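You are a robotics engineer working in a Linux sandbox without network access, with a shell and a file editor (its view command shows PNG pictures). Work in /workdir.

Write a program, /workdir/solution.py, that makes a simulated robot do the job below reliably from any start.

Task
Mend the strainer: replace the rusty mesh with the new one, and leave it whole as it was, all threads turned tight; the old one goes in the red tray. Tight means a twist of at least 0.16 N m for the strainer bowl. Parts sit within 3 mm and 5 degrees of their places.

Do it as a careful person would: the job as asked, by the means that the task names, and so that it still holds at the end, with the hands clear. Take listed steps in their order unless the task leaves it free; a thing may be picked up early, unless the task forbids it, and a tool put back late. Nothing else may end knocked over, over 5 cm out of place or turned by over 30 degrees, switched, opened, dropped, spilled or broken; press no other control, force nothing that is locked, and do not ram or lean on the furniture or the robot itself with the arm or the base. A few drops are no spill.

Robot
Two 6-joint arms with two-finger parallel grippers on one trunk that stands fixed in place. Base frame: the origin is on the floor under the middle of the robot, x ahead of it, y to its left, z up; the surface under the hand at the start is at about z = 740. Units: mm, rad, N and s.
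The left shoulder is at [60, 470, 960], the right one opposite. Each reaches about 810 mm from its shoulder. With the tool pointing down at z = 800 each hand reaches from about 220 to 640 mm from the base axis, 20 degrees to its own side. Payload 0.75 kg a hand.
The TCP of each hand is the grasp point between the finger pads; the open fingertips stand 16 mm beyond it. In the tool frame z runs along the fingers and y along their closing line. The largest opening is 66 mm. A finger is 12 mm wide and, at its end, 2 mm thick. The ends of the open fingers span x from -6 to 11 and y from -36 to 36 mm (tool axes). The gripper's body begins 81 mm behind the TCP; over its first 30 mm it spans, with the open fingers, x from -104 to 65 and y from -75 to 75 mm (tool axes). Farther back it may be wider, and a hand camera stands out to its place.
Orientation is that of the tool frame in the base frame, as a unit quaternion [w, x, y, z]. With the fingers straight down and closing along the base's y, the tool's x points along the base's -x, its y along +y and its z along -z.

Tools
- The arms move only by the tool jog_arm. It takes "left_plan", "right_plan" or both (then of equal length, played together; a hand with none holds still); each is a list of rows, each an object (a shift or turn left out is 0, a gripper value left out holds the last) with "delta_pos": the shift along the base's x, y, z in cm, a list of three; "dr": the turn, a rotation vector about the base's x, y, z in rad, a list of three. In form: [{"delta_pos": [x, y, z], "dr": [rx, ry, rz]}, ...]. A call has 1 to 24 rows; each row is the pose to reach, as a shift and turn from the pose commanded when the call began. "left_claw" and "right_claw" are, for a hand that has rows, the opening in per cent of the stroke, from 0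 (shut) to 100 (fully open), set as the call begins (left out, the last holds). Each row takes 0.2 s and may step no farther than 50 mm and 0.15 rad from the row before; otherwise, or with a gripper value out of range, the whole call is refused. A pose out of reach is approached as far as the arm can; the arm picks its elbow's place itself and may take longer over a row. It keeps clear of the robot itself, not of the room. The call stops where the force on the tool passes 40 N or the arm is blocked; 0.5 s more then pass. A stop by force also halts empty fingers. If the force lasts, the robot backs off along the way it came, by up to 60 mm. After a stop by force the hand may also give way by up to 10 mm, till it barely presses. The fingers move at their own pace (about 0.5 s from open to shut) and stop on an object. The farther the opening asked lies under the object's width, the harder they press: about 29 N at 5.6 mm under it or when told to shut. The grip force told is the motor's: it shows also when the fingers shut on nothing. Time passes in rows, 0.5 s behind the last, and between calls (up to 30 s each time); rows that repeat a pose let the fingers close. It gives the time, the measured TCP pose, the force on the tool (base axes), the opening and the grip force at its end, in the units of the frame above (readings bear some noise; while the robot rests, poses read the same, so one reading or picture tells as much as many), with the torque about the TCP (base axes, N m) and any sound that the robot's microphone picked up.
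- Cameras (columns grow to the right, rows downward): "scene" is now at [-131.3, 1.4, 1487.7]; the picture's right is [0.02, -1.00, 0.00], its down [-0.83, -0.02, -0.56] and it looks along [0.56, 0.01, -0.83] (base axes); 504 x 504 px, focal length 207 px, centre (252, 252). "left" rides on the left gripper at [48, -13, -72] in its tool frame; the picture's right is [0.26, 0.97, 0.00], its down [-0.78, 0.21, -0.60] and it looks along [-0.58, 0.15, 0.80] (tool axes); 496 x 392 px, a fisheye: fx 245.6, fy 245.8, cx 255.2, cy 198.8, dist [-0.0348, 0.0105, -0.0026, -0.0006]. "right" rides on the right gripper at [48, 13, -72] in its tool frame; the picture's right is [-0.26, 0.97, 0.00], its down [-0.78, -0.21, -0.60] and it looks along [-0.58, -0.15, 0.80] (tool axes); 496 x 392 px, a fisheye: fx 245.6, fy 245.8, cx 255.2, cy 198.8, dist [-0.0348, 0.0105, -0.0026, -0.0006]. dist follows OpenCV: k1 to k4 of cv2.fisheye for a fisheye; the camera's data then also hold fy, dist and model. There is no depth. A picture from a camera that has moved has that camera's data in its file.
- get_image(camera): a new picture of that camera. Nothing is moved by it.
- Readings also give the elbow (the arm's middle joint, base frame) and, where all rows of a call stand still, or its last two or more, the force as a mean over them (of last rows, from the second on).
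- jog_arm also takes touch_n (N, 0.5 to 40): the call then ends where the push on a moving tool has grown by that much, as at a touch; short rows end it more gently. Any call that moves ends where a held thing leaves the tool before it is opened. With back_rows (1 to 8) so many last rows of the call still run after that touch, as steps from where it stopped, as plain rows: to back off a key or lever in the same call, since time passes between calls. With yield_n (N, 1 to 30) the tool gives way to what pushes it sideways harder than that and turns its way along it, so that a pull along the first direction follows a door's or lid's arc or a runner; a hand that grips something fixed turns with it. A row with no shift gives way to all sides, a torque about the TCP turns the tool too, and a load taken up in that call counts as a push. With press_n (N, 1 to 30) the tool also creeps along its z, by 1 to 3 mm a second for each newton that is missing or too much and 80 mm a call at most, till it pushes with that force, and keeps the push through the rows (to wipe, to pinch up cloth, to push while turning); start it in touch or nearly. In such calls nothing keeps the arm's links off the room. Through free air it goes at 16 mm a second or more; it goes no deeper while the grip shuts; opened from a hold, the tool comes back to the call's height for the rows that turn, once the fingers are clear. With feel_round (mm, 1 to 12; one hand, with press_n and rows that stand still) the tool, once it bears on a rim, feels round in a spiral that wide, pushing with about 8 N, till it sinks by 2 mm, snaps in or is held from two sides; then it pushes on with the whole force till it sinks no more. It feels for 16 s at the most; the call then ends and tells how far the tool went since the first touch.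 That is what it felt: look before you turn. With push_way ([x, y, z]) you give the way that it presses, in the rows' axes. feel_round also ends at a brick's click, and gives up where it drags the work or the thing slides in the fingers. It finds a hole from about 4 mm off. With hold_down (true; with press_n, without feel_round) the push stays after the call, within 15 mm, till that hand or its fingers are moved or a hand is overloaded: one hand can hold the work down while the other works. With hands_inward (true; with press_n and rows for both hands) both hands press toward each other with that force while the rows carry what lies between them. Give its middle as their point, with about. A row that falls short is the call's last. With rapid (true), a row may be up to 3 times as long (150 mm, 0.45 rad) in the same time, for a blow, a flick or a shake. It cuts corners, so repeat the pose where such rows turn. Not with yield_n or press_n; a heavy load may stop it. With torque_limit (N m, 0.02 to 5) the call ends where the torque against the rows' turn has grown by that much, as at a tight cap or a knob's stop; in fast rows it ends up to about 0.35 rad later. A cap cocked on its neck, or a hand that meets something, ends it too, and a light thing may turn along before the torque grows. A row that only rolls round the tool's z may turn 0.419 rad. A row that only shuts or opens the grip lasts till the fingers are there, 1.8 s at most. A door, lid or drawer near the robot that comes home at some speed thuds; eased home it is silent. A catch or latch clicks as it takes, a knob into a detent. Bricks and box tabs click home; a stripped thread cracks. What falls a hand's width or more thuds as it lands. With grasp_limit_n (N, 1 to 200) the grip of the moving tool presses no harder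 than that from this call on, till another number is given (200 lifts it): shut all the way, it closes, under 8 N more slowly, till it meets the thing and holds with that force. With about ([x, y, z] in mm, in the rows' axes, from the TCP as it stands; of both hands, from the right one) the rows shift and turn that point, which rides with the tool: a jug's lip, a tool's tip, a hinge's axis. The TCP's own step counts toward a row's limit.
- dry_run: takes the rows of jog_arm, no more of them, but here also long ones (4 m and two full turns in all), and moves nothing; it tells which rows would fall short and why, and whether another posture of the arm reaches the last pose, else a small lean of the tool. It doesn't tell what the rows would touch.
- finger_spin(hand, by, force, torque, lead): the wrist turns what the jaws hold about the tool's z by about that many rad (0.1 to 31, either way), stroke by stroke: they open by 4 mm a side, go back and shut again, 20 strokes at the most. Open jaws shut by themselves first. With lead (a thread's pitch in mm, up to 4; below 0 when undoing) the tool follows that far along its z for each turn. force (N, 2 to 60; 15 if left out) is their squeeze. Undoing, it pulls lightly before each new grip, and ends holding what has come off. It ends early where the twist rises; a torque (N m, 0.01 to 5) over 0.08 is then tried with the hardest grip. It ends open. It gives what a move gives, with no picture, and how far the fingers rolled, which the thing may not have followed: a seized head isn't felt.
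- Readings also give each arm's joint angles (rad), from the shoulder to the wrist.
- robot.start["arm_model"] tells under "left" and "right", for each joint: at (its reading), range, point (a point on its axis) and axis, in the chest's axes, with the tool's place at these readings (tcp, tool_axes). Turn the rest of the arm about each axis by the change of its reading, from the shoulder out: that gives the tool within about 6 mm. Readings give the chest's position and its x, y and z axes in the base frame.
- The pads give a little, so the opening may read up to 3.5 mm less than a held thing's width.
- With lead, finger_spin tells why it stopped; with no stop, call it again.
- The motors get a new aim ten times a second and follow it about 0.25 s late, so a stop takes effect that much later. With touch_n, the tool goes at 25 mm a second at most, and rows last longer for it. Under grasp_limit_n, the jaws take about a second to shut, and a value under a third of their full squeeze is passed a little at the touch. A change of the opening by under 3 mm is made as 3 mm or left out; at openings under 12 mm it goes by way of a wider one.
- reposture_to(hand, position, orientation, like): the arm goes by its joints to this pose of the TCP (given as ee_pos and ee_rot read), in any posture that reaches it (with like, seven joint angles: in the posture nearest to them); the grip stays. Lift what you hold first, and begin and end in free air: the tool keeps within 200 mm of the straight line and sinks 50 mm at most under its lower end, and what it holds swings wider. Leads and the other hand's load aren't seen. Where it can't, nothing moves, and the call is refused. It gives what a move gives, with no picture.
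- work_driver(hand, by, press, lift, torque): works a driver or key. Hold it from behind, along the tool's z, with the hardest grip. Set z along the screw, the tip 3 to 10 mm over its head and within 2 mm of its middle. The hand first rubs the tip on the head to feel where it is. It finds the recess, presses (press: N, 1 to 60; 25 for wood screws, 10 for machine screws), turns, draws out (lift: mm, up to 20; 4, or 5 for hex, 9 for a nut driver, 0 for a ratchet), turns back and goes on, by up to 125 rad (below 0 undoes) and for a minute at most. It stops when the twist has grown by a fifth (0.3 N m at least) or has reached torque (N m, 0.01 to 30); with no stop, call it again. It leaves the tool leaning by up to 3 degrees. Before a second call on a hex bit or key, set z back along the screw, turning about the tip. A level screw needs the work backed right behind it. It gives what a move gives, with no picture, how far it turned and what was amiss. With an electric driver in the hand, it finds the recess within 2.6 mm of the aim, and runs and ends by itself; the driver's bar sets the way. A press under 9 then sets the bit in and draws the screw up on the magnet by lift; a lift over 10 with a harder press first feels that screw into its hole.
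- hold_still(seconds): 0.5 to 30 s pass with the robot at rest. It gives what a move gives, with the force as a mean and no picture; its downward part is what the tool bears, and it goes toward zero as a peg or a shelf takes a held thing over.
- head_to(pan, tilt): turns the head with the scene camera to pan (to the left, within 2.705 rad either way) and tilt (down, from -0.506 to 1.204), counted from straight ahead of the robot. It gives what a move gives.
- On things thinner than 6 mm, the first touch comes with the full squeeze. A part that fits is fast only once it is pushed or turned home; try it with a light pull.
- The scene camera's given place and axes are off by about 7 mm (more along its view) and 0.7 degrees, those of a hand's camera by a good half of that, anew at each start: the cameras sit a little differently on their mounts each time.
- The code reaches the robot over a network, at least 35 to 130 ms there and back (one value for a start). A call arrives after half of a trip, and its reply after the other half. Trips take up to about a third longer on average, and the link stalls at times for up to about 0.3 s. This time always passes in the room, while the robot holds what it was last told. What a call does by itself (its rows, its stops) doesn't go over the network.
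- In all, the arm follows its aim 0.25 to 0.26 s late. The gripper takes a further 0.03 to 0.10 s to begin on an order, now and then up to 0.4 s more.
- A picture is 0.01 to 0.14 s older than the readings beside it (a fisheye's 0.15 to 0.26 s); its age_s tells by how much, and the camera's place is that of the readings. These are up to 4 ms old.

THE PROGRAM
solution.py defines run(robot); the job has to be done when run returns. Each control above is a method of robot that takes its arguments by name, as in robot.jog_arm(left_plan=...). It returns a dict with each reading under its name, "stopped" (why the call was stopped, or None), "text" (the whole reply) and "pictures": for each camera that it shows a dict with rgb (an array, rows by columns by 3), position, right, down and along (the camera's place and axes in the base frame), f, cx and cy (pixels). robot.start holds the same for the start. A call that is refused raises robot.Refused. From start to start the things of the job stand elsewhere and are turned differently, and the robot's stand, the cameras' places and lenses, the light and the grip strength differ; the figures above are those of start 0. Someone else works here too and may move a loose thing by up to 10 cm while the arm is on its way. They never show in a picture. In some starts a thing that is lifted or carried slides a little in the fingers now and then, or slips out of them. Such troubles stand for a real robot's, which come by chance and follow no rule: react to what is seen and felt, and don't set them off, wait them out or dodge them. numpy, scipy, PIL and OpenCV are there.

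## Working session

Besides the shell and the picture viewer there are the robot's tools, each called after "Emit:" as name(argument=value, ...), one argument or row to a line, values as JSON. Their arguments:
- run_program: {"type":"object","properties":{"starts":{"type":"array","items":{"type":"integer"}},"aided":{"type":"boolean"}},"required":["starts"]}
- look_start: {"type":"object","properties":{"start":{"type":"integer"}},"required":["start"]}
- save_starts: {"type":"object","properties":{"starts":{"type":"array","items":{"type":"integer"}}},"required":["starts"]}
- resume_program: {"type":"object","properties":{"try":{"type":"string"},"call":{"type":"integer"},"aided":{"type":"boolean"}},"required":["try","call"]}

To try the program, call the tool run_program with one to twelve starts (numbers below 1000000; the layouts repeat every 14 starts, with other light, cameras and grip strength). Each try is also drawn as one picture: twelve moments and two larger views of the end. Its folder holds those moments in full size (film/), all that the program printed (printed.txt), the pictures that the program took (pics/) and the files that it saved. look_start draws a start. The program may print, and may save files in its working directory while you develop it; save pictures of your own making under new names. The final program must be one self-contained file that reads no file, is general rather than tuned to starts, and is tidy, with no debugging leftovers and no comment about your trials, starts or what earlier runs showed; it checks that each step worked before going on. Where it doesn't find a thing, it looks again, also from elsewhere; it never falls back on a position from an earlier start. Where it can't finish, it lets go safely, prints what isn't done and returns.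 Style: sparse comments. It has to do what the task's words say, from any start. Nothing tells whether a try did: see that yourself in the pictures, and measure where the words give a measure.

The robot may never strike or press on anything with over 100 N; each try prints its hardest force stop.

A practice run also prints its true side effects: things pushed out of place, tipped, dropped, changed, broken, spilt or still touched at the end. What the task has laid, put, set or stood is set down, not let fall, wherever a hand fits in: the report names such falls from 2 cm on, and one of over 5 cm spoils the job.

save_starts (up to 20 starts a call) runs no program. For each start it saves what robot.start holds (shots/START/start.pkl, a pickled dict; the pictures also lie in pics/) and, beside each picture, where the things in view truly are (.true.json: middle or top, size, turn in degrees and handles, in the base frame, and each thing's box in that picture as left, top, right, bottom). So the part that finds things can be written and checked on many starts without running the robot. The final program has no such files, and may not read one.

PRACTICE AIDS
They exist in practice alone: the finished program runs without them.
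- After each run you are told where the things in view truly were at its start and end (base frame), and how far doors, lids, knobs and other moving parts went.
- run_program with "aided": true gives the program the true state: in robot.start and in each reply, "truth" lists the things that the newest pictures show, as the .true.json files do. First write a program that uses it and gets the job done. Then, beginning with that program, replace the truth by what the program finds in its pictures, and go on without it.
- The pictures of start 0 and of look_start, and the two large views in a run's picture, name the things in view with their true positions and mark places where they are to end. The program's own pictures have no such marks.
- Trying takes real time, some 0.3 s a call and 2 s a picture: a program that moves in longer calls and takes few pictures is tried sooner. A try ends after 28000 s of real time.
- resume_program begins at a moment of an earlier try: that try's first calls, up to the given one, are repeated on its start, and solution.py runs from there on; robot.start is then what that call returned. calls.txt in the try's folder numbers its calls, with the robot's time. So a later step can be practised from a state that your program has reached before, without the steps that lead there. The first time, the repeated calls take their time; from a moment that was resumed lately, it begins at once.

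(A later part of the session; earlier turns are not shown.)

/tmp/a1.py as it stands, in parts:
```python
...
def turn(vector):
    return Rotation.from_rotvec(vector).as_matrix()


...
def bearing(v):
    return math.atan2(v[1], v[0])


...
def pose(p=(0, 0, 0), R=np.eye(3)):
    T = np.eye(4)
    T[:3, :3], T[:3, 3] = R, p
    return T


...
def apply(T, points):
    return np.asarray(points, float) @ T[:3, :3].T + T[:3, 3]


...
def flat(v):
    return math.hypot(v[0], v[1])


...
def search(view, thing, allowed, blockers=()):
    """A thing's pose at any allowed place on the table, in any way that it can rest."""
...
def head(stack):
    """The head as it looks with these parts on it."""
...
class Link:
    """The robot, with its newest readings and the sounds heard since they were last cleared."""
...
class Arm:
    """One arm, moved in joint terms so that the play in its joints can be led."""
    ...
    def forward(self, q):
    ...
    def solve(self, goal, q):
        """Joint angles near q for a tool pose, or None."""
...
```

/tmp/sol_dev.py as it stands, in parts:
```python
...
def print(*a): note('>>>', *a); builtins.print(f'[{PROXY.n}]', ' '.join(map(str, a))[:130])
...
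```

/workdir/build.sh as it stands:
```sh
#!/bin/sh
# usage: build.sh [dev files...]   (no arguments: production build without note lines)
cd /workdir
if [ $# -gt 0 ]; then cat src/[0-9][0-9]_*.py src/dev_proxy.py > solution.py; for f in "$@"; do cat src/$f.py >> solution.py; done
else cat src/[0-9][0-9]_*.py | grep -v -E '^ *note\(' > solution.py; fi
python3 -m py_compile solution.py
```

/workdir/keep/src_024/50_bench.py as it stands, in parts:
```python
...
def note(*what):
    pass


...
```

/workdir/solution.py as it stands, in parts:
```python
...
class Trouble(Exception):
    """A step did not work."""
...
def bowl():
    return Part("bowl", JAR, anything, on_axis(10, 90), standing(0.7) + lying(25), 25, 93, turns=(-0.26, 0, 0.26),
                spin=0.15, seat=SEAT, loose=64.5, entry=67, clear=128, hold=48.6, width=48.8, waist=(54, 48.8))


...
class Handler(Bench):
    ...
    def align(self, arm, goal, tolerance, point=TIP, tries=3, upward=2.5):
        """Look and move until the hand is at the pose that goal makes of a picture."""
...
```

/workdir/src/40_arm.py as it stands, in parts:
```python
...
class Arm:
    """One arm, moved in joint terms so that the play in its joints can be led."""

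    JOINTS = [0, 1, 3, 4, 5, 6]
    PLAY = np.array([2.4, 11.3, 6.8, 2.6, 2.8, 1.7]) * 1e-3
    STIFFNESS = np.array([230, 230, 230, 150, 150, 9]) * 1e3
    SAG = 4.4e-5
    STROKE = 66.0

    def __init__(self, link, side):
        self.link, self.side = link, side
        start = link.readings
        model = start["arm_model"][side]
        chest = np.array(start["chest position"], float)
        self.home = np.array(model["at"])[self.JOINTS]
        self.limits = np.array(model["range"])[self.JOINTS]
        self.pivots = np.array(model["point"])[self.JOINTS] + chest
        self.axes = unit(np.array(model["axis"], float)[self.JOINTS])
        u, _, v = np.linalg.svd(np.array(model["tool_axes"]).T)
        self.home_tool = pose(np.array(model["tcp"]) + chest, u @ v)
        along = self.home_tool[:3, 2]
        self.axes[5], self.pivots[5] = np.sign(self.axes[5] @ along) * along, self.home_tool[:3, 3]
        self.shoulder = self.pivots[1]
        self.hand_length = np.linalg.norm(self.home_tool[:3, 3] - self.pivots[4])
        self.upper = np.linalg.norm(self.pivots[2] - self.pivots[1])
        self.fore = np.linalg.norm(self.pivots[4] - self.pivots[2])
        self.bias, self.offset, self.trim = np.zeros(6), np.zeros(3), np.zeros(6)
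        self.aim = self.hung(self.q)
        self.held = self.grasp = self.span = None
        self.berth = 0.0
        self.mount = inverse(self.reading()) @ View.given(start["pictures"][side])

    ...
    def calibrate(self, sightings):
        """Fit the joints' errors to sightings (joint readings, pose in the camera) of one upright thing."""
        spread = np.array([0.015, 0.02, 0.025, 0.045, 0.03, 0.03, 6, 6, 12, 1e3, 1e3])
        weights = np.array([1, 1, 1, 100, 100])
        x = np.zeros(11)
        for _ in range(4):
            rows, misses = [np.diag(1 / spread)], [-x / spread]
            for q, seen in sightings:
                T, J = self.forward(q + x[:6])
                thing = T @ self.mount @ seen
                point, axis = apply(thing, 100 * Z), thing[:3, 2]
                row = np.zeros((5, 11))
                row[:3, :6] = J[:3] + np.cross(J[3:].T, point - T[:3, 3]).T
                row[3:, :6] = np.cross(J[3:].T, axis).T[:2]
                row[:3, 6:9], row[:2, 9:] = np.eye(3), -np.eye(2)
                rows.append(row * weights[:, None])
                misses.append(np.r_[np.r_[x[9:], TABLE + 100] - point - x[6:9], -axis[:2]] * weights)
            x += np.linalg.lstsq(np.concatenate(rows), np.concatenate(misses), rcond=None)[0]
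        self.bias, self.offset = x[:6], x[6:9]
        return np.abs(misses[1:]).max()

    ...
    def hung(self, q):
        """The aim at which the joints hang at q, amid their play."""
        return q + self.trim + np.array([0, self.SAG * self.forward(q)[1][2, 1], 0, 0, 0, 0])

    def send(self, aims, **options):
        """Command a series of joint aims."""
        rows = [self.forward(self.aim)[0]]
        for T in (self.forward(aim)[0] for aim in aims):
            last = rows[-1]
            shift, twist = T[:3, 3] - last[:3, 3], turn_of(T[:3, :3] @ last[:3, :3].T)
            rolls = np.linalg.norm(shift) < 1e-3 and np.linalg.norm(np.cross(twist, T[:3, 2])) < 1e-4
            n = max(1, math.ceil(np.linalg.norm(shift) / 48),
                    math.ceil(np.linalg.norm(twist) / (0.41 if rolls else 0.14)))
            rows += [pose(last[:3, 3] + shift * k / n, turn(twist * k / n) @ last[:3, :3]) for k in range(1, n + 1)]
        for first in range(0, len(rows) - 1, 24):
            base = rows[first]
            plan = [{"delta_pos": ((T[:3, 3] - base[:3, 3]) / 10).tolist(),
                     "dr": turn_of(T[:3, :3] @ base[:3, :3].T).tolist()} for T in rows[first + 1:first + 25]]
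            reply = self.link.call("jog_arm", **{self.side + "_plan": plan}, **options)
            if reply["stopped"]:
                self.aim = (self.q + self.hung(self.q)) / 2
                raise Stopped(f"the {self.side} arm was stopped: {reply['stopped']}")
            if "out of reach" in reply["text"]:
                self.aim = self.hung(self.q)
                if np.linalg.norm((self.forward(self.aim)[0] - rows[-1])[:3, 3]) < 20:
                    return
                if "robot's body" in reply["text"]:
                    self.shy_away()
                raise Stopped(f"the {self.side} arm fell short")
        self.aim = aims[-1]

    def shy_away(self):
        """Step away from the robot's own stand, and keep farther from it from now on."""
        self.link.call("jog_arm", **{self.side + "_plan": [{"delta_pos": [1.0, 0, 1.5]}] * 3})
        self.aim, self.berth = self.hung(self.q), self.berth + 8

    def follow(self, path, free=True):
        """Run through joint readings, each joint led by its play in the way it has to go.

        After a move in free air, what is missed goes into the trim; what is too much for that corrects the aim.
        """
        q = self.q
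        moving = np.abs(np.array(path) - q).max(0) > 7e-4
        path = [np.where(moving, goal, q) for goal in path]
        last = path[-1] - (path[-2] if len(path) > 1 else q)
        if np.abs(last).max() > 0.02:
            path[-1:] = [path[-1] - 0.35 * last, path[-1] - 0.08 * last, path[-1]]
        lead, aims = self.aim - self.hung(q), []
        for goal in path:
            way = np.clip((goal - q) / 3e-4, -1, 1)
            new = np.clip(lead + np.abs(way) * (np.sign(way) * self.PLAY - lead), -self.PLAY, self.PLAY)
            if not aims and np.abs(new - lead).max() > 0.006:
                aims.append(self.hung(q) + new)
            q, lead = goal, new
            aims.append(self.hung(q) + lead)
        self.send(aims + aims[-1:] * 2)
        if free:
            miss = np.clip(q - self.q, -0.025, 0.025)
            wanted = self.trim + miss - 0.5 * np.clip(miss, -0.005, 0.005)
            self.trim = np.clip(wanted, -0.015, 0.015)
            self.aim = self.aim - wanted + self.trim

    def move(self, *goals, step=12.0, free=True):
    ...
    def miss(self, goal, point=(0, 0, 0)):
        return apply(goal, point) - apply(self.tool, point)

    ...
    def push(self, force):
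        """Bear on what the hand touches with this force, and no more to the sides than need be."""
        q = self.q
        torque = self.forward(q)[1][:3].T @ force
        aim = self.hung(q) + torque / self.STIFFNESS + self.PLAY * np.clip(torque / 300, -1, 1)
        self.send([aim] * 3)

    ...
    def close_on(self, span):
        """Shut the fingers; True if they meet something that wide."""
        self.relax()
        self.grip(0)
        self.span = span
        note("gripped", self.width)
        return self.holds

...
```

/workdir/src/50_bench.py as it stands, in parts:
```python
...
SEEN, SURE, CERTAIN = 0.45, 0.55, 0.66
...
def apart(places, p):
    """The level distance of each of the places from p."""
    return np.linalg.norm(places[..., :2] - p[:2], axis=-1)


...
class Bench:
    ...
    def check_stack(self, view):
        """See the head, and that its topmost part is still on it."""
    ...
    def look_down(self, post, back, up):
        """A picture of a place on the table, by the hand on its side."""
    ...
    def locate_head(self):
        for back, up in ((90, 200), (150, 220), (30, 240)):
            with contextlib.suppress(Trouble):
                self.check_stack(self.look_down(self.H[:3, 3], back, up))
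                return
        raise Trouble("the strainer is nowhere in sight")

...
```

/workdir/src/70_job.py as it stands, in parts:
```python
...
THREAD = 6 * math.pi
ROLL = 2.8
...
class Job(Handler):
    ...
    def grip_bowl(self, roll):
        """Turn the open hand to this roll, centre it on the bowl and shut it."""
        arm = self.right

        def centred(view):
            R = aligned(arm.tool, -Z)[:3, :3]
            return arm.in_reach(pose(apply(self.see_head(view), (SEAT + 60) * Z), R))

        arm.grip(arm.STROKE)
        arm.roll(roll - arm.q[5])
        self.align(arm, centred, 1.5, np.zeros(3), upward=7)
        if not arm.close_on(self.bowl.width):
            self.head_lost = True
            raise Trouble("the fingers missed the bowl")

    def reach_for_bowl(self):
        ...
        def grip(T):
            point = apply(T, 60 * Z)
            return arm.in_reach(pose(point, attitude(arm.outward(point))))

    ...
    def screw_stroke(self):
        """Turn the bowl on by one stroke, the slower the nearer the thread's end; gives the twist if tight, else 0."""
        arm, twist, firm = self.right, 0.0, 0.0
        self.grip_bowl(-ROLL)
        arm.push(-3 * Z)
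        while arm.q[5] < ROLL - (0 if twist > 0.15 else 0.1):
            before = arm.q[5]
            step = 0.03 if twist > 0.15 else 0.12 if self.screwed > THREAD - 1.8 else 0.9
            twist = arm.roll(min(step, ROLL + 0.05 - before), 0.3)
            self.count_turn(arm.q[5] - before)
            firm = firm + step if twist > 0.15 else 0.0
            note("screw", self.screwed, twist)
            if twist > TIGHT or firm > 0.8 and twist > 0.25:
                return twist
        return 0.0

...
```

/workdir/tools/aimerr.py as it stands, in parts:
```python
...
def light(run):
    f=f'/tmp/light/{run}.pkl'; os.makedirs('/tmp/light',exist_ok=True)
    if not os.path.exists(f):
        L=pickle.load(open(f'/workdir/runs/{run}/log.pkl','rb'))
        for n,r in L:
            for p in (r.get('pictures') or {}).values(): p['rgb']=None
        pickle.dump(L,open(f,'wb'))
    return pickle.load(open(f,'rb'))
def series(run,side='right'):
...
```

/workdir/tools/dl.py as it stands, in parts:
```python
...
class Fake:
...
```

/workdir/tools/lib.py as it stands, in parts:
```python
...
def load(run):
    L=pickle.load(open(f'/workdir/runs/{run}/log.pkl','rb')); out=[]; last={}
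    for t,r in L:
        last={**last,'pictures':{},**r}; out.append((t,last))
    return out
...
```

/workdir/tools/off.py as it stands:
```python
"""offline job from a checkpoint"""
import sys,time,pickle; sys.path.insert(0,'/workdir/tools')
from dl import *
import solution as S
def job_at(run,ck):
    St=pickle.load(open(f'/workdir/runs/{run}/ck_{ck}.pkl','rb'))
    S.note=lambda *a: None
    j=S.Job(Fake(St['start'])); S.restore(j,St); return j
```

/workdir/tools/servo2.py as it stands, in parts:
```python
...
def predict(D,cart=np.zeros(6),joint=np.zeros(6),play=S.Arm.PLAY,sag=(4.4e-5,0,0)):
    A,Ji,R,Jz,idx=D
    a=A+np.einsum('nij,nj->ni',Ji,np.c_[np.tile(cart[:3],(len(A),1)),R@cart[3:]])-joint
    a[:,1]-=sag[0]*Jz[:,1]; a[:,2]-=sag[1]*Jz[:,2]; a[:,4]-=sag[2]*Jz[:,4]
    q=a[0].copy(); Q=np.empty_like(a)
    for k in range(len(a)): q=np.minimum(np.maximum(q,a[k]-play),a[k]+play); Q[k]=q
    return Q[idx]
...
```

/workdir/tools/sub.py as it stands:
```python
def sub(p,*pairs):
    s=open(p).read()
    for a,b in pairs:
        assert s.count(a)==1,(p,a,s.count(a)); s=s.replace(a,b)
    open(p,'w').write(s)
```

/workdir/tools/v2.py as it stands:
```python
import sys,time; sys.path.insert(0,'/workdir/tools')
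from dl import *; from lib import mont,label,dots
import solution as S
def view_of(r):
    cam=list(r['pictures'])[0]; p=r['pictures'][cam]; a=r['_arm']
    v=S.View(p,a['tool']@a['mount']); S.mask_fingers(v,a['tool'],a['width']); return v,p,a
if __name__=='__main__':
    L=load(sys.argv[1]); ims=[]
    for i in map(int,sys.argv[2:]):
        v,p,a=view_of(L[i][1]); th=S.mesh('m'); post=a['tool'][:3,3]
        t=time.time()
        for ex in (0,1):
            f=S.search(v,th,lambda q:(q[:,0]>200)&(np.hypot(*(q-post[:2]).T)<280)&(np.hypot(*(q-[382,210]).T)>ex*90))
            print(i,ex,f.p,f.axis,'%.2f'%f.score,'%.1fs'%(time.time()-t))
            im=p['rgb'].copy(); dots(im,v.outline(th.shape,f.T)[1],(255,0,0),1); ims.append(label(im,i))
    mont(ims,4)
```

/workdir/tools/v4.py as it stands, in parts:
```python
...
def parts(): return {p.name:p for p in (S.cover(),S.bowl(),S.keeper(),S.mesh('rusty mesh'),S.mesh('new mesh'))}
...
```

```bash
cd /workdir && export OMP_NUM_THREADS=1 && cat > /tmp/st.py <<'EOF'
"""what the commanded pose is after a stop: fit the cartesian error over the following moves"""
import sys; sys.path.insert(0,'/workdir/tools')
from servo2 import *
import subprocess
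runs=[l.split('/')[3] for l in subprocess.getoutput("grep -l \"'stopped'\" /workdir/runs/0[3-6]*/notes.txt").split()]
for run in runs:
    if not os.path.exists(f'/workdir/runs/{run}/log.pkl') or not os.path.exists(f'/workdir/runs/{run}/ck_0.pkl'): continue
    try: arm,out=series(run)
    except Exception as e: print(run,e); continue
    L=light(run)
    for k,o0 in enumerate(out):
        if not o0['reset']: continue
        rows=[];obs=[];a=o0['q']
        for o in out[k+1:k+90]:
            if o['reset']: break
            for T in o['rows']:
                a2=arm.solve(T,a)
                if a2 is None: continue
                a=a2; Tf,J=arm.forward(a); rows.append((a,J,Tf))
            if o['ff']<1 and len(rows)>15: obs.append((len(rows)-1,o['q']))
        if len(obs)<12: continue
        A=np.array([r[0] for r in rows]); J=np.array([r[1] for r in rows]); R=np.array([r[2][:3,:3] for r in rows]); idx=[o[0] for o in obs]
        D=(A,np.linalg.inv(J),R,J[:,2,:],idx); q=np.array([o[1] for o in obs]); sc=np.r_[1,1,1,1e-3,1e-3,1e-3]
        r=least_squares(lambda x:((predict(D,cart=x*sc)-q)*1e3).ravel(),np.zeros(6)+.01,loss='soft_l1',f_scale=3,max_nfev=15)
        B=arm.forward(o0['aim'])[0]; true=S.pose(B[:3,3]+r.x[:3]-[.7,.8,.9],B[:3,:3]@S.turn(r.x[3:]*1e-3)); t=arm.solve(true,o0['q'])
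        print(run,o0['i'],(L[o0['i']][1]['stopped'] or 'reach')[30:52],'q3 %.1f'%o0['q'][2],'err',r.x,'true-q',np.round((t-o0['q'])*1e3))
EOF
python3 /tmp/st.py
```

```text
031_start113 170  the held thing left t q3 1.2 err [-0.3 -0.9  5.1  0.8 -7.1 -0.7] true-q [ -2. -26.  11.   2.  -7.  -4.]
033_start140 66  the held thing left t q3 1.3 err [-1.1  0.5  2.2 -2.3 -2.9 -0.1] true-q [  1. -20.   7.   1.  -4.   0.]
033_start142 135  the held thing left t q3 1.6 err [-0.9  0.6 -2.7  3.3  6.1 -3.1] true-q [ 4. -9.  6. -4. -6.  4.]
034_start140 'trim'
034_start155 'trim'
035_start207 310  the force on the tool q3 1.1 err [ 1.5  3.2 11.1  4.6 20.5 -7. ] true-q [  5. -31.   4.  -9.  -5.  -1.]
036_start212 137 : the held thing left  q3 1.6 err [ 0.   0.5  3.6 -1.8 -6.2  0.1] true-q [  0. -20.   4.   3.  -4.  -2.]
041_start319 78  the held thing left t q3 1.3 err [  0.6   0.7   5.3  -1.2 -11.4   0.1] true-q [  1. -23.   4.  -0.  -6.   0.]
046_start347 77 : the held thing left  q3 1.3 err [  0.7   1.1   4.6  -1.1 -10.8  -1.6] true-q [  2. -22.   2.   0.  -5.  -0.]
046_start347 398  the held thing left t q3 1.9 err [-0.6  0.4  0.3  0.4 -3.7 -5.2] true-q [  0. -16.   8.  -1.  -7.  -4.]
052_start346 72 : the held thing left  q3 1.4 err [ 0.8 -0.2  3.5  1.4 -7.8  1.3] true-q [ -1. -22.   5.  -1.  -8.  -0.]
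055_start365 65  the held thing left t q3 0.9 err [-0.6  0.2  4.5 -0.3 -9.5 -2.3] true-q [ -1. -25.  11.   1.  -9.  -2.]
055_start368 159  the held thing left t q3 1.3 err [ -0.6   1.3   3.7  -4.1 -11.3  -1.9] true-q [  3. -22.   8.  -1. -11.   2.]
055_start370 148  the held thing left t q3 1.4 err [-0.   0.3  5.3  0.1 -8.3  3. ] true-q [  1. -24.   8.  -1.  -5.   2.]
060_start399 113  the held thing left t q3 0.7 err [  0.9   2.9   5.5 -14.1  11.4   5.1] true-q [  0. -22.  10.   5. -10.   4.]
```

```bash
cd /workdir && export OMP_NUM_THREADS=1 && cat > tools/gripoff.py <<'EOF'
"""offset of the hand from the bowl's axis after each grip for a stroke"""
import sys; sys.path.insert(0,'/workdir/tools')
from aimerr import *
np.set_printoptions(precision=1)
allv=[]
for d in sorted(glob.glob('/workdir/runs/'+sys.argv[1]+'*')):
    run=d.split('/')[-1]; L=light(run); link=S.Link(Fake(L[0][1])); arm=S.Arm(link,'right'); v=[]
    for i in range(1,len(L)):
        n,r=L[i]
        if n!='jog_arm': continue
        kw=r['_call'][1]
        if kw.get('right_claw')==0 and kw['grasp_limit_n']==200 and abs(r['right_joint angles'][6])>2.5 and L[i-1][1].get('right_grip_width',0)>60:
            link.readings.update(r); s=r['_snap']; a=s['arms']['right']; arm.bias,arm.offset=a['bias'],a['offset']; T=arm.tool
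            m=S.apply(s['own']['H'],118*S.Z)-T[:3,3]; v.append((S.flat(m),m[2],r['right_grip_width']))
    v=np.array(v); allv+=list(v); print(run,v[:,0],'z',v[:,1].round(),'w',v[:,2].min())
print(np.percentile(np.array(allv)[:,0],[50,90,99]))
EOF
python3 tools/gripoff.py 060_; python3 tools/gripoff.py 055_start37
```

```text
060_start388 [0.6 2.7 1.4 1.4 0.8 1.8 0.8 0.5] z [ 4.  5. -3.  2.  4.  4. -0. -3.] w 48.2
060_start389 [0.6 1.6 0.2 0.5 1.2 1.2 0.7 1.3] z [ 1. -3. -2. -0.  3.  1. -4. -3.] w 48.2
060_start390 [0.5 1.5 1.  0.6 0.3 0.6 0.6 0.4] z [ 2.  0. -0. -1. -4.  3.  0. -1.] w 48.2
060_start391 [1.1 0.3 0.5 1.3 0.6 0.8 0.5 1.3] z [-2. -5.  1.  3. -8. -0. -3. -2.] w 48.5
060_start392 [0.8 0.5 0.1 1.4 1.  1.5 0.2 0.3] z [ 2.  4.  3.  1. -3.  2. -0. -0.] w 48.2
060_start393 [1.7 0.1 0.8 0.7 0.6 0.2 0.8 0.1] z [ 5.  3.  5.  2. -0.  5.  0. -0.] w 48.1
060_start394 [1.  0.2 0.2 0.7 0.8 0.2 1.4 0.3] z [ 4.  3.  2. -1. -2.  1.  0.  1.] w 48.2
060_start395 [0.4 0.3 1.3 0.8 1.6 1.6 0.4 0.4] z [-1.  1.  4.  3.  2.  5. -3.  1.] w 48.2
060_start396 [0.9 0.3 0.5 0.1 0.2 0.3 0.5 0.5] z [ 1.  0. -2. -5.  2.  2. -0. -1.] w 48.3
060_start397 [0.6 1.2 0.8 1.1 0.7 0.2 1.2 0.5] z [-0.  0. -0. -2.  1. -1.  0. -0.] w 48.3
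060_start398 [0.5 0.8 0.3 1.  1.6 0.5 0.4 0.7] z [ 6.  4.  3.  2.  6. -0.  1. -1.] w 48.4
060_start399 [16.5] z [31.] w 46.0
[0.6 1.5 4.3]
055_start370 [1.9 0.4 0.8 1.  0.3 0.4 0.1 1. ] z [ 4.  1. -1. -1. -6.  4. -0.  0.] w 48.3
055_start371 [0.2 0.1 0.3 2.  1.8 4.7 1.3 1.5] z [-12.  -8.  -0.   1.  -8.   5.  -5.   4.] w 48.2
055_start372 [0.2 0.6 0.4 0.3 0.2 0.4 0.7 0.3] z [1. 1. 1. 3. 3. 3. 1. 1.] w 48.2
055_start373 [0.7 0.1 0.7 0.4 1.3 1.7 0.7 0.4] z [ 5.  3.  2.  1.  5.  1. -1. -0.] w 48.4
055_start374 [0.5 2.1 0.1 0.2] z [ 1. -4.  4.  1.] w 48.2
055_start375 [0.3 1.6 1.  0.9 1.4 0.3 1.1 0.4] z [ 3.  2.  1. -1.  3.  0.  0. -1.] w 48.4
[0.6 1.8 3.6]
```

```bash
cd /workdir && export OMP_NUM_THREADS=1 && cat > /tmp/e.py <<'EOF'
import sys; sys.path.insert(0,'/workdir/tools')
from sub import sub
sub('/workdir/src/40_arm.py',
('''    SAG = 4.4e-5
''','''    SCATTER = np.array([2, 2, 2, 0.007, 0.007, 0.007])
    SAG = 4.4e-5
'''),
('''        return q + self.trim + np.array([0, self.SAG * self.forward(q)[1][2, 1], 0, 0, 0, 0])
''','''        J = self.forward(q)[1]
        return q + np.linalg.solve(J, self.trim) + np.array([0, self.SAG * J[2, 1], 0, 0, 0, 0])

    def drop_aim(self):
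        """Note that the robot now aims at where the arm is."""
        self.trim = np.clip(self.trim, -self.SCATTER, self.SCATTER)
        self.aim = self.hung(self.q)
'''),
('''                self.aim = (self.q + self.hung(self.q)) / 2
''','''                self.drop_aim()
'''),
('''                self.aim = self.hung(self.q)
                if np.linalg''','''                self.drop_aim()
                if np.linalg'''),
('''        self.aim, self.berth = self.hung(self.q), self.berth + 8
''','''        self.drop_aim()
        self.berth += 8
'''),
('''        After a move in free air, what is missed goes into the trim; what is too much for that corrects the aim.
''','''        After a move in free air, the shift and turn by which the tool is off go into the trim.
'''),
('''            miss = np.clip(q - self.q, -0.025, 0.025)
            wanted = self.trim + miss - 0.5 * np.clip(miss, -0.005, 0.005)
            self.trim = np.clip(wanted, -0.015, 0.015)
            self.aim = self.aim - wanted + self.trim
''','''            miss = self.forward(q)[1] @ (q - self.q)
            wanted = self.trim + miss - 0.5 * np.clip(miss, -self.SCATTER, self.SCATTER)
            self.trim = np.clip(wanted, -7 * self.SCATTER, 7 * self.SCATTER)
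'''))
sub('/workdir/src/70_job.py',
('''        self.align(arm, centred, 1.5, np.zeros(3), upward=7)
        if not arm.close_on(self.bowl.width):
            self.head_lost = True
            raise Trouble("the fingers missed the bowl")
''','''        for _ in range(4):
            G = self.align(arm, centred, 1.5, np.zeros(3), tries=6, upward=7)
            if arm.close_on(self.bowl.width) and flat(arm.miss(G)) < 3.5:
                return
            arm.grip(arm.STROKE)
        self.head_lost = True
        raise Trouble("the fingers missed the bowl")
'''),
('''        self.grip_bowl(-ROLL)
        arm.push(-3 * Z)
''','''        self.grip_bowl(-ROLL)
        arm.push(-3 * Z)
        if self.screwed + 2 * ROLL < THREAD - 1.5:
            arm.grip(0, squeeze=10)
'''))
EOF
python3 /tmp/e.py && ./build.sh && cp solution.py /tmp/new.py && ./build.sh none && python3 tools/plant.py 100 /tmp/new.py
```

```text
/tmp/new.py (488, -64) xy [1.3 2.5 3.3 3.4] z [ 3.   7.5 12.5 15. ] tilt [ 7.2 12.8 18.1 21.3] axiserr [1.1 2.1 3.4 3.6] moves [ 1.   3.1  6.  11. ]
/tmp/new.py (440, -95) xy [1.1 2.  2.6 3. ] z [1.6 4.3 6.3 8.7] tilt [ 6.3 12.6 20.1 24.1] axiserr [1.1 1.7 2.7 3.3] moves [0. 2. 4. 6.]
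   pick moves [1. 5. 8.] mean 1.81 xy [0.9 1.9 3. ] mean 1.07 z [0.7 1.3 2.4] mean 0.70
```

```bash
cd /workdir && export OMP_NUM_THREADS=1 && cat > /tmp/e.py <<'EOF'
import sys; sys.path.insert(0,'/workdir/tools')
from sub import sub
sub('/workdir/src/50_bench.py',
('''                self.check_stack(self.look_down(self.H[:3, 3], back, up))
                return
''','''                view = self.look_down(self.H[:3, 3], back, up)
                if self.head_lost:
                    fit = search(view, head(self.stack), lambda places: apart(places, self.H[:3, 3]) < 160)
                    note("head search", fit.p, fit.score)
                    self.H = fit.T if fit.score > SURE else self.H
                self.check_stack(view)
                return
'''))
EOF
python3 /tmp/e.py && ./build.sh none && cat > /tmp/t8.py <<'EOF'
import sys; sys.path.insert(0,'/workdir/tools')
from off import *
from v2 import view_of
from v4 import parts
P=parts()
for run,idx in (('060_start399',(125,128,131,134)),('058_start374',(8,52)),('060_start388',(451,251,252,253,254))):
    L=load(run)
    for i in idx:
        if '_arm' not in L[i][1]: continue
        v,p,a=view_of(L[i][1]); t=time.time()
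        f=S.search(v,S.head([P[n] for n in a['stack']]),lambda pl:S.apart(pl,a['H'][:3,3])<160)
        print(run,i,a['stack'],a['H'][:3,3],f.p,round(np.degrees(S.bearing(f.T[:3,0]))),round(f.score,2),round(time.time()-t,1))
EOF
python3 /tmp/t8.py
```

```text
060_start399 125 ['rusty mesh', 'keeper', 'bowl'] [500.6 -71.4 740.8] [447.6 -80.7 738.2] 58 0.81 5.7
060_start399 128 ['rusty mesh', 'keeper', 'bowl'] [500.6 -71.4 740.8] [447.7 -80.5 738.8] 58 0.72 5.2
060_start399 131 ['rusty mesh', 'keeper', 'bowl'] [500.6 -71.4 740.8] [448.6 -79.9 738.6] 57 0.75 5.3
060_start399 134 ['rusty mesh', 'keeper', 'bowl'] [500.6 -71.4 740.8] [448.1 -80.4 738.2] 58 0.81 5.5
058_start374 8 ['new mesh'] [375.2 -24.9 740.1] [375.9 -22.9 738. ] 66 0.72 6.6
058_start374 52 ['new mesh'] [376.  -22.8 737.7] [376.4 -22.4 737.5] 66 0.73 6.3
060_start388 451 ['new mesh', 'keeper', 'bowl', 'cover'] [362.6 -15.7 740.1] [362.8 -14.1 740.3] 68 0.73 1.2
060_start388 252 ['new mesh'] [362.6 -11.6 739.6] [491.3 -94.1 741.6] 157 0.21 2.9
```

```bash
cd /workdir && cp -r src keep/src_061
```

```text
(no output)
```

Emit:
run_program(
  starts=[400,401,402,404,405,407,409,410,413,427,441,455],
)

```text
start 400: the program ran to its end; ended at 600 s after 413 calls; force stops 0; side effects: none; picture: runs/061_start400/film.png
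truly, at the start (base frame, mm): strainer head middle [377.0, -51.0, 799.0], turned -38.0 degrees; new mesh middle [413.0, 267.0, 774.0], turned 146.0 degrees; strainer cover middle [377.0, -51.0, 856.0], turned -38.0 degrees; scrap top [385.0, -307.0, 744.0], turned -100.0 degrees; red tray middle [385.0, -307.0, 755.0], turned -100.0 degrees; strainer board middle [440.0, 258.0, 744.0], turned -69.0 degrees
truly, at the end (base frame, mm): strainer head middle [377.0, -51.0, 799.0], turned -38.0 degrees; new mesh middle [378.0, -51.0, 824.0], turned 75.0 degrees; strainer cover middle [377.0, -51.0, 856.0], turned -38.0 degrees; rusty mesh middle [384.0, -307.0, 770.0], turned -70.0 degrees; scrap top [385.0, -307.0, 744.0], turned -100.0 degrees; red tray middle [385.0, -307.0, 755.0], turned -100.0 degrees; strainer board middle [440.0, 258.0, 744.0], turned -69.0 degrees; purple towel middle [611.0, 518.0, 768.0], its own corners [[577.0, 557.0, 775.0], [549.0, 487.0, 803.0], [700.0, 462.0, 786.0], [702.0, 582.0, 757.0]], 19% lying open; green linen box middle [610.0, 520.0, 775.0], turned -90.0 degrees; banded pack of pillowcases middle [378.0, -786.0, 967.0], turned 179.0 degrees; banded pack of pillowcases middle [378.0, -786.0, 932.0], turned -178.0 degrees; banded pack of pillowcases middle [377.0, -786.0, 897.0], turned -178.0 degrees
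[372] The bowl is tight at 0.72 N m.

start 401: the program ran to its end; ended at 853 s after 591 calls; force stops 0; side effects: none; picture: runs/061_start401/film.png
truly, at the start (base frame, mm): strainer head middle [443.0, -48.0, 799.0], turned -118.0 degrees; new mesh middle [411.0, 213.0, 774.0], turned 141.0 degrees; strainer cover middle [443.0, -48.0, 856.0], turned -118.0 degrees; scrap top [453.0, -400.0, 744.0], turned -103.0 degrees; strainer board middle [524.0, 196.0, 744.0], turned -91.0 degrees; red tray middle [453.0, -400.0, 755.0], turned -103.0 degrees
truly, at the end (base frame, mm): strainer head middle [443.0, -49.0, 799.0], turned -119.0 degrees; new mesh middle [443.0, -49.0, 824.0], turned 97.0 degrees; strainer bowl middle [443.0, -49.0, 845.0], turned 118.0 degrees; strainer cover middle [386.0, -221.0, 769.0], turned -104.0 degrees; rusty mesh middle [452.0, -401.0, 770.0], turned -156.0 degrees; scrap top [453.0, -400.0, 744.0], turned -103.0 degrees; red tray middle [453.0, -400.0, 755.0], turned -103.0 degrees; strainer board middle [524.0, 196.0, 744.0], turned -91.0 degrees; purple towel middle [661.0, 468.0, 768.0], its own corners [[627.0, 507.0, 775.0], [599.0, 437.0, 803.0], [750.0, 412.0, 786.0], [752.0, 532.0, 757.0]], 19% lying open; green linen box middle [660.0, 470.0, 775.0], turned -90.0 degrees
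[70] While taking off the cover: the right arm was stopped: stopped in row 5 (right hand): the held thing left the tool; the commanded 
[391] The bowl is tight at 0.58 N m.
[433] While pressing on the cover: the cover is not where it was.
[469] While pressing on the cover: the cover is not where it was.
[516] While pressing on the cover: the cover is not where it was.
[532] While pressing on the cover: the cover is not where it was.
[571] While pressing on the cover: the cover is nowhere in sight.
[588] While pressing on the cover: the cover is not where it was.
[591] NOT DONE pressing on the cover

start 402: the program ran to its end; ended at 653 s after 452 calls; force stops 0; side effects: none; picture: runs/061_start402/film.png
truly, at the start (base frame, mm): strainer head middle [370.0, -13.0, 799.0], turned -114.0 degrees; new mesh middle [373.0, 277.0, 774.0], turned 6.0 degrees; strainer cover middle [370.0, -13.0, 856.0], turned -114.0 degrees; scrap top [419.0, -372.0, 744.0], turned -61.0 degrees; strainer board middle [396.0, 234.0, 744.0], turned -101.0 degrees; red tray middle [419.0, -372.0, 755.0], turned -61.0 degrees; leaflet middle [751.0, 68.0, 873.0], turned -85.0 degrees
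truly, at the end (base frame, mm): strainer head middle [369.0, -13.0, 799.0], turned -113.0 degrees; new mesh middle [369.0, -13.0, 824.0], turned -54.0 degrees; strainer cover middle [369.0, -13.0, 856.0], turned -116.0 degrees; rusty mesh middle [420.0, -372.0, 770.0], turned -153.0 degrees; scrap top [419.0, -372.0, 744.0], turned -61.0 degrees; red tray middle [419.0, -372.0, 755.0], turned -61.0 degrees; strainer board middle [396.0, 234.0, 744.0], turned -101.0 degrees; purple towel middle [611.0, 518.0, 768.0], its own corners [[577.0, 557.0, 775.0], [549.0, 487.0, 803.0], [700.0, 462.0, 786.0], [702.0, 582.0, 757.0]], 19% lying open; green linen box middle [610.0, 520.0, 775.0], turned -90.0 degrees; banded pack of pillowcases middle [378.0, -786.0, 967.0], turned 179.0 degrees; banded pack of pillowcases middle [378.0, -786.0, 932.0], turned -178.0 degrees; banded pack of pillowcases middle [377.0, -786.0, 897.0], turned -178.0 degrees
[414] The bowl is tight at 0.55 N m.

start 404: the program ran to its end; ended at 538 s after 390 calls; force stops 0; side effects: none; picture: runs/061_start404/film.png
truly, at the start (base frame, mm): strainer head middle [305.0, -24.0, 799.0], turned -96.0 degrees; new mesh middle [263.0, 169.0, 774.0], turned 140.0 degrees; strainer cover middle [305.0, -24.0, 856.0], turned -96.0 degrees; scrap top [317.0, -357.0, 744.0], turned -52.0 degrees; strainer board middle [363.0, 238.0, 744.0], turned -88.0 degrees; red tray middle [317.0, -357.0, 755.0], turned -52.0 degrees; leaflet middle [650.0, 7.0, 873.0], turned -84.0 degrees
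truly, at the end (base frame, mm): strainer head middle [304.0, -25.0, 799.0], turned -96.0 degrees; new mesh middle [305.0, -24.0, 824.0], turned 130.0 degrees; strainer cover middle [304.0, -25.0, 856.0], turned -97.0 degrees; rusty mesh middle [317.0, -356.0, 770.0], turned -136.0 degrees; scrap top [317.0, -357.0, 744.0], turned -52.0 degrees; red tray middle [317.0, -357.0, 755.0], turned -52.0 degrees; strainer board middle [363.0, 238.0, 744.0], turned -88.0 degrees; purple towel middle [511.0, 518.0, 768.0], its own corners [[477.0, 557.0, 775.0], [449.0, 487.0, 803.0], [600.0, 462.0, 786.0], [602.0, 582.0, 757.0]], 19% lying open; green linen box middle [510.0, 520.0, 775.0], turned -90.0 degrees; teal t-shirt middle [690.0, -513.0, 770.0], its own corners (two of the hem, then the upper outer ends) [[636.0, -529.0, 741.0], [648.0, -467.0, 741.0], [672.0, -417.0, 741.0], [735.0, -531.0, 741.0]], the middle of its top edge [678.0, -462.0, 773.0], 21% lying open; banded pack of pillowcases middle [278.0, -786.0, 932.0], turned -178.0 degrees; banded pack of pillowcases middle [277.0, -786.0, 897.0], turned -178.0 degrees
[348] The bowl is tight at 0.61 N m.

start 405: the program ran to its end; ended at 530 s after 391 calls; force stops 0; side effects: none; picture: runs/061_start405/film.png
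truly, at the start (base frame, mm): strainer head middle [499.0, -130.0, 799.0], turned -59.0 degrees; new mesh middle [403.0, 60.0, 774.0], turned -58.0 degrees; strainer cover middle [499.0, -130.0, 856.0], turned -59.0 degrees; scrap top [468.0, -418.0, 744.0], turned -59.0 degrees; strainer board middle [457.0, 139.0, 744.0], turned -92.0 degrees
truly, at the end (base frame, mm): strainer head middle [499.0, -131.0, 799.0], turned -59.0 degrees; new mesh middle [499.0, -130.0, 824.0], turned -77.0 degrees; strainer cover middle [499.0, -131.0, 856.0], turned -61.0 degrees; rusty mesh middle [469.0, -420.0, 770.0], turned -99.0 degrees; scrap top [468.0, -418.0, 744.0], turned -59.0 degrees; red tray middle [468.0, -418.0, 755.0], turned -59.0 degrees; strainer board middle [457.0, 139.0, 744.0], turned -92.0 degrees; purple towel middle [661.0, 419.0, 768.0], its own corners [[627.0, 458.0, 775.0], [599.0, 387.0, 803.0], [750.0, 363.0, 786.0], [752.0, 483.0, 757.0]], 19% lying open; green linen box middle [660.0, 420.0, 775.0], turned -90.0 degrees
[356] The bowl is tight at 0.54 N m.

start 407: the program ran to its end; ended at 647 s after 420 calls; force stops 0; side effects: none; picture: runs/061_start407/film.png
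truly, at the start (base frame, mm): strainer head middle [497.0, -147.0, 799.0], turned -165.0 degrees; new mesh middle [519.0, 122.0, 774.0], turned 180.0 degrees; strainer cover middle [497.0, -147.0, 856.0], turned -165.0 degrees; scrap top [419.0, -397.0, 744.0], turned -71.0 degrees; red tray middle [419.0, -397.0, 755.0], turned -71.0 degrees; strainer board middle [500.0, 188.0, 744.0], turned -89.0 degrees
truly, at the end (base frame, mm): strainer head middle [496.0, -147.0, 799.0], turned -165.0 degrees; new mesh middle [497.0, -148.0, 824.0], turned 147.0 degrees; strainer cover middle [496.0, -147.0, 856.0], turned -167.0 degrees; rusty mesh middle [420.0, -399.0, 770.0], turned 176.0 degrees; scrap top [419.0, -397.0, 744.0], turned -71.0 degrees; red tray middle [419.0, -397.0, 755.0], turned -71.0 degrees; strainer board middle [500.0, 188.0, 744.0], turned -89.0 degrees; purple towel middle [661.0, 468.0, 768.0], its own corners [[627.0, 507.0, 775.0], [599.0, 437.0, 803.0], [750.0, 412.0, 786.0], [752.0, 532.0, 757.0]], 19% lying open; green linen box middle [660.0, 470.0, 775.0], turned -90.0 degrees
[255] While screwing on the bowl: the bowl is not where it was.
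[372] The bowl is tight at 0.58 N m.
[395] While pressing on the cover: the right arm was stopped: stopped in row 7 (right hand): the held thing left the tool; the commanded

start 409: the program ran to its end; ended at 611 s after 443 calls; force stops 0; side effects: none; picture: runs/061_start409/film.png
truly, at the start (base frame, mm): strainer head middle [392.0, -10.0, 799.0], turned -121.0 degrees; new mesh middle [288.0, 211.0, 754.0], turned -82.0 degrees; strainer cover middle [392.0, -10.0, 856.0], turned -121.0 degrees; scrap top [351.0, -342.0, 744.0], turned -57.0 degrees; strainer board middle [438.0, 260.0, 744.0], turned -82.0 degrees; red tray middle [351.0, -342.0, 755.0], turned -57.0 degrees; leaflet middle [745.0, 1.0, 873.0], turned -96.0 degrees
truly, at the end (base frame, mm): strainer head middle [389.0, -11.0, 799.0], turned -120.0 degrees; new mesh middle [390.0, -11.0, 824.0], turned -175.0 degrees; strainer cover middle [389.0, -11.0, 856.0], turned -120.0 degrees; rusty mesh middle [351.0, -344.0, 770.0], turned -148.0 degrees; scrap top [351.0, -342.0, 744.0], turned -56.0 degrees; red tray middle [351.0, -342.0, 755.0], turned -56.0 degrees; strainer board middle [438.0, 260.0, 744.0], turned -82.0 degrees; purple towel middle [611.0, 519.0, 768.0], its own corners [[577.0, 558.0, 775.0], [549.0, 487.0, 803.0], [700.0, 463.0, 786.0], [702.0, 583.0, 757.0]], 19% lying open; green linen box middle [610.0, 520.0, 775.0], turned -90.0 degrees; banded pack of pillowcases middle [378.0, -786.0, 967.0], turned 179.0 degrees; banded pack of pillowcases middle [378.0, -786.0, 932.0], turned -178.0 degrees; banded pack of pillowcases middle [378.0, -786.0, 897.0], turned -178.0 degrees
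[383] The bowl is tight at 0.73 N m.

start 410: the program ran to its end; ended at 600 s after 448 calls; force stops 0; side effects: none; picture: runs/061_start410/film.png
truly, at the start (base frame, mm): strainer head middle [382.0, -98.0, 799.0], turned -92.0 degrees; new mesh middle [252.0, 197.0, 774.0], turned 95.0 degrees; strainer cover middle [382.0, -98.0, 856.0], turned -92.0 degrees; scrap top [266.0, -345.0, 744.0], turned -82.0 degrees; strainer board middle [291.0, 231.0, 744.0], turned -72.0 degrees; red tray middle [266.0, -345.0, 755.0], turned -82.0 degrees; leaflet middle [648.0, 69.0, 873.0], turned -109.0 degrees
truly, at the end (base frame, mm): strainer head middle [382.0, -98.0, 799.0], turned -92.0 degrees; new mesh middle [382.0, -98.0, 824.0], turned 79.0 degrees; strainer cover middle [382.0, -98.0, 856.0], turned -91.0 degrees; rusty mesh middle [268.0, -345.0, 770.0], turned -107.0 degrees; scrap top [266.0, -345.0, 744.0], turned -82.0 degrees; red tray middle [266.0, -345.0, 755.0], turned -82.0 degrees; strainer board middle [291.0, 231.0, 744.0], turned -72.0 degrees; purple towel middle [511.0, 518.0, 768.0], its own corners [[477.0, 557.0, 775.0], [449.0, 487.0, 803.0], [600.0, 462.0, 786.0], [602.0, 582.0, 757.0]], 19% lying open; green linen box middle [510.0, 520.0, 775.0], turned -90.0 degrees; teal t-shirt middle [690.0, -513.0, 770.0], its own corners (two of the hem, then the upper outer ends) [[636.0, -529.0, 741.0], [648.0, -467.0, 741.0], [672.0, -417.0, 741.0], [735.0, -531.0, 741.0]], the middle of its top edge [678.0, -462.0, 773.0], 21% lying open; banded pack of pillowcases middle [278.0, -786.0, 967.0], turned 179.0 degrees; banded pack of pillowcases middle [278.0, -786.0, 932.0], turned -178.0 degrees;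 banded pack of pillowcases middle [277.0, -786.0, 897.0], turned -178.0 degrees
[401] The bowl is tight at 0.55 N m.

start 413: the program ran to its end; ended at 614 s after 428 calls; force stops 0; side effects: none; picture: runs/061_start413/film.png
truly, at the start (base frame, mm): strainer head middle [493.0, -66.0, 799.0], turned -149.0 degrees; new mesh middle [424.0, 264.0, 774.0], turned -14.0 degrees; strainer cover middle [493.0, -66.0, 856.0], turned -149.0 degrees; scrap top [384.0, -363.0, 744.0], turned -111.0 degrees; red tray middle [384.0, -363.0, 755.0], turned -111.0 degrees; strainer board middle [476.0, 253.0, 744.0], turned -75.0 degrees; leaflet middle [753.0, 28.0, 873.0], turned -88.0 degrees
truly, at the end (base frame, mm): strainer head middle [488.0, -66.0, 799.0], turned -146.0 degrees; new mesh middle [489.0, -66.0, 824.0], turned -54.0 degrees; strainer cover middle [488.0, -66.0, 856.0], turned -149.0 degrees; rusty mesh middle [384.0, -363.0, 770.0], turned -138.0 degrees; scrap top [384.0, -363.0, 744.0], turned -111.0 degrees; red tray middle [384.0, -363.0, 755.0], turned -111.0 degrees; strainer board middle [476.0, 253.0, 744.0], turned -75.0 degrees; purple towel middle [611.0, 518.0, 768.0], its own corners [[577.0, 557.0, 775.0], [549.0, 487.0, 803.0], [700.0, 462.0, 786.0], [702.0, 582.0, 757.0]], 19% lying open; green linen box middle [610.0, 520.0, 775.0], turned -90.0 degrees; banded pack of pillowcases middle [378.0, -786.0, 967.0], turned 179.0 degrees; banded pack of pillowcases middle [378.0, -786.0, 932.0], turned -178.0 degrees; banded pack of pillowcases middle [377.0, -786.0, 897.0], turned -178.0 degrees
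[383] The bowl is tight at 0.59 N m.

start 427: the program ran to its end; ended at 702 s after 487 calls; force stops 0; side effects: none; picture: runs/061_start427/film.png
truly, at the start (base frame, mm): strainer head middle [493.0, -66.0, 799.0], turned -149.0 degrees; new mesh middle [424.0, 264.0, 774.0], turned -14.0 degrees; strainer cover middle [493.0, -66.0, 856.0], turned -149.0 degrees; scrap top [384.0, -363.0, 744.0], turned -111.0 degrees; strainer board middle [476.0, 253.0, 744.0], turned -75.0 degrees; red tray middle [384.0, -363.0, 755.0], turned -111.0 degrees
truly, at the end (base frame, mm): strainer head middle [487.0, -66.0, 799.0], turned -146.0 degrees; new mesh middle [488.0, -66.0, 824.0], turned -55.0 degrees; strainer cover middle [487.0, -66.0, 856.0], turned -147.0 degrees; rusty mesh middle [384.0, -362.0, 770.0], turned -139.0 degrees; scrap top [384.0, -363.0, 744.0], turned -111.0 degrees; red tray middle [384.0, -363.0, 755.0], turned -111.0 degrees; strainer board middle [476.0, 253.0, 744.0], turned -75.0 degrees; purple towel middle [611.0, 518.0, 768.0], its own corners [[577.0, 557.0, 775.0], [549.0, 487.0, 803.0], [700.0, 462.0, 786.0], [702.0, 582.0, 757.0]], 19% lying open; green linen box middle [610.0, 520.0, 775.0], turned -90.0 degrees; banded pack of pillowcases middle [378.0, -786.0, 967.0], turned 179.0 degrees; banded pack of pillowcases middle [378.0, -786.0, 932.0], turned -178.0 degrees; banded pack of pillowcases middle [377.0, -786.0, 897.0], turned -178.0 degrees
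[177] While taking off the keeper: the keeper does not come off.
[443] The bowl is tight at 0.55 N m.

start 441: the program ran to its end; ended at 628 s after 446 calls; force stops 0; side effects: none; picture: runs/061_start441/film.png
truly, at the start (base frame, mm): strainer head middle [493.0, -66.0, 799.0], turned -149.0 degrees; new mesh middle [424.0, 264.0, 774.0], turned -14.0 degrees; strainer cover middle [493.0, -66.0, 856.0], turned -149.0 degrees; scrap top [384.0, -363.0, 744.0], turned -111.0 degrees; strainer board middle [476.0, 253.0, 744.0], turned -75.0 degrees; red tray middle [384.0, -363.0, 755.0], turned -111.0 degrees; leaflet middle [753.0, 28.0, 873.0], turned -88.0 degrees
truly, at the end (base frame, mm): strainer head middle [480.0, -67.0, 799.0], turned -143.0 degrees; new mesh middle [481.0, -66.0, 824.0], turned -64.0 degrees; strainer bowl middle [480.0, -67.0, 845.0], turned 31.0 degrees; strainer cover middle [480.0, -67.0, 856.0], turned -147.0 degrees; rusty mesh middle [383.0, -361.0, 770.0], turned -172.0 degrees; scrap top [384.0, -363.0, 744.0], turned -111.0 degrees; red tray middle [384.0, -363.0, 755.0], turned -111.0 degrees; strainer board middle [476.0, 253.0, 744.0], turned -75.0 degrees; purple towel middle [611.0, 518.0, 768.0], its own corners [[577.0, 557.0, 775.0], [549.0, 487.0, 803.0], [700.0, 462.0, 786.0], [702.0, 582.0, 757.0]], 19% lying open; green linen box middle [610.0, 520.0, 775.0], turned -90.0 degrees; banded pack of pillowcases middle [378.0, -786.0, 967.0], turned 179.0 degrees; banded pack of pillowcases middle [378.0, -786.0, 932.0], turned -178.0 degrees; banded pack of pillowcases middle [377.0, -786.0, 897.0], turned -178.0 degrees
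[198] While putting on the new mesh: the new mesh is not where it was.
[392] The bowl is tight at 0.52 N m.

start 455: the program ran to its end; ended at 604 s after 437 calls; force stops 0; side effects: none; picture: runs/061_start455/film.png
truly, at the start (base frame, mm): strainer head middle [493.0, -66.0, 799.0], turned -149.0 degrees; new mesh middle [424.0, 264.0, 774.0], turned -14.0 degrees; strainer cover middle [493.0, -66.0, 856.0], turned -149.0 degrees; scrap top [384.0, -363.0, 744.0], turned -111.0 degrees; red tray middle [384.0, -363.0, 755.0], turned -111.0 degrees; strainer board middle [476.0, 253.0, 744.0], turned -75.0 degrees
truly, at the end (base frame, mm): strainer head middle [486.0, -72.0, 799.0], turned -148.0 degrees; new mesh middle [487.0, -71.0, 824.0], turned -58.0 degrees; strainer cover middle [486.0, -72.0, 856.0], turned -149.0 degrees; rusty mesh middle [380.0, -362.0, 770.0], turned 144.0 degrees; scrap top [384.0, -363.0, 744.0], turned -111.0 degrees; red tray middle [384.0, -363.0, 755.0], turned -111.0 degrees; strainer board middle [476.0, 253.0, 744.0], turned -75.0 degrees; purple towel middle [611.0, 518.0, 768.0], its own corners [[577.0, 557.0, 775.0], [549.0, 487.0, 803.0], [700.0, 462.0, 786.0], [702.0, 582.0, 757.0]], 19% lying open; green linen box middle [610.0, 520.0, 775.0], turned -90.0 degrees; banded pack of pillowcases middle [378.0, -786.0, 967.0], turned 179.0 degrees; banded pack of pillowcases middle [378.0, -786.0, 932.0], turned -178.0 degrees; banded pack of pillowcases middle [377.0, -786.0, 897.0], turned -178.0 degrees
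[391] The bowl is tight at 0.51 N m.
```

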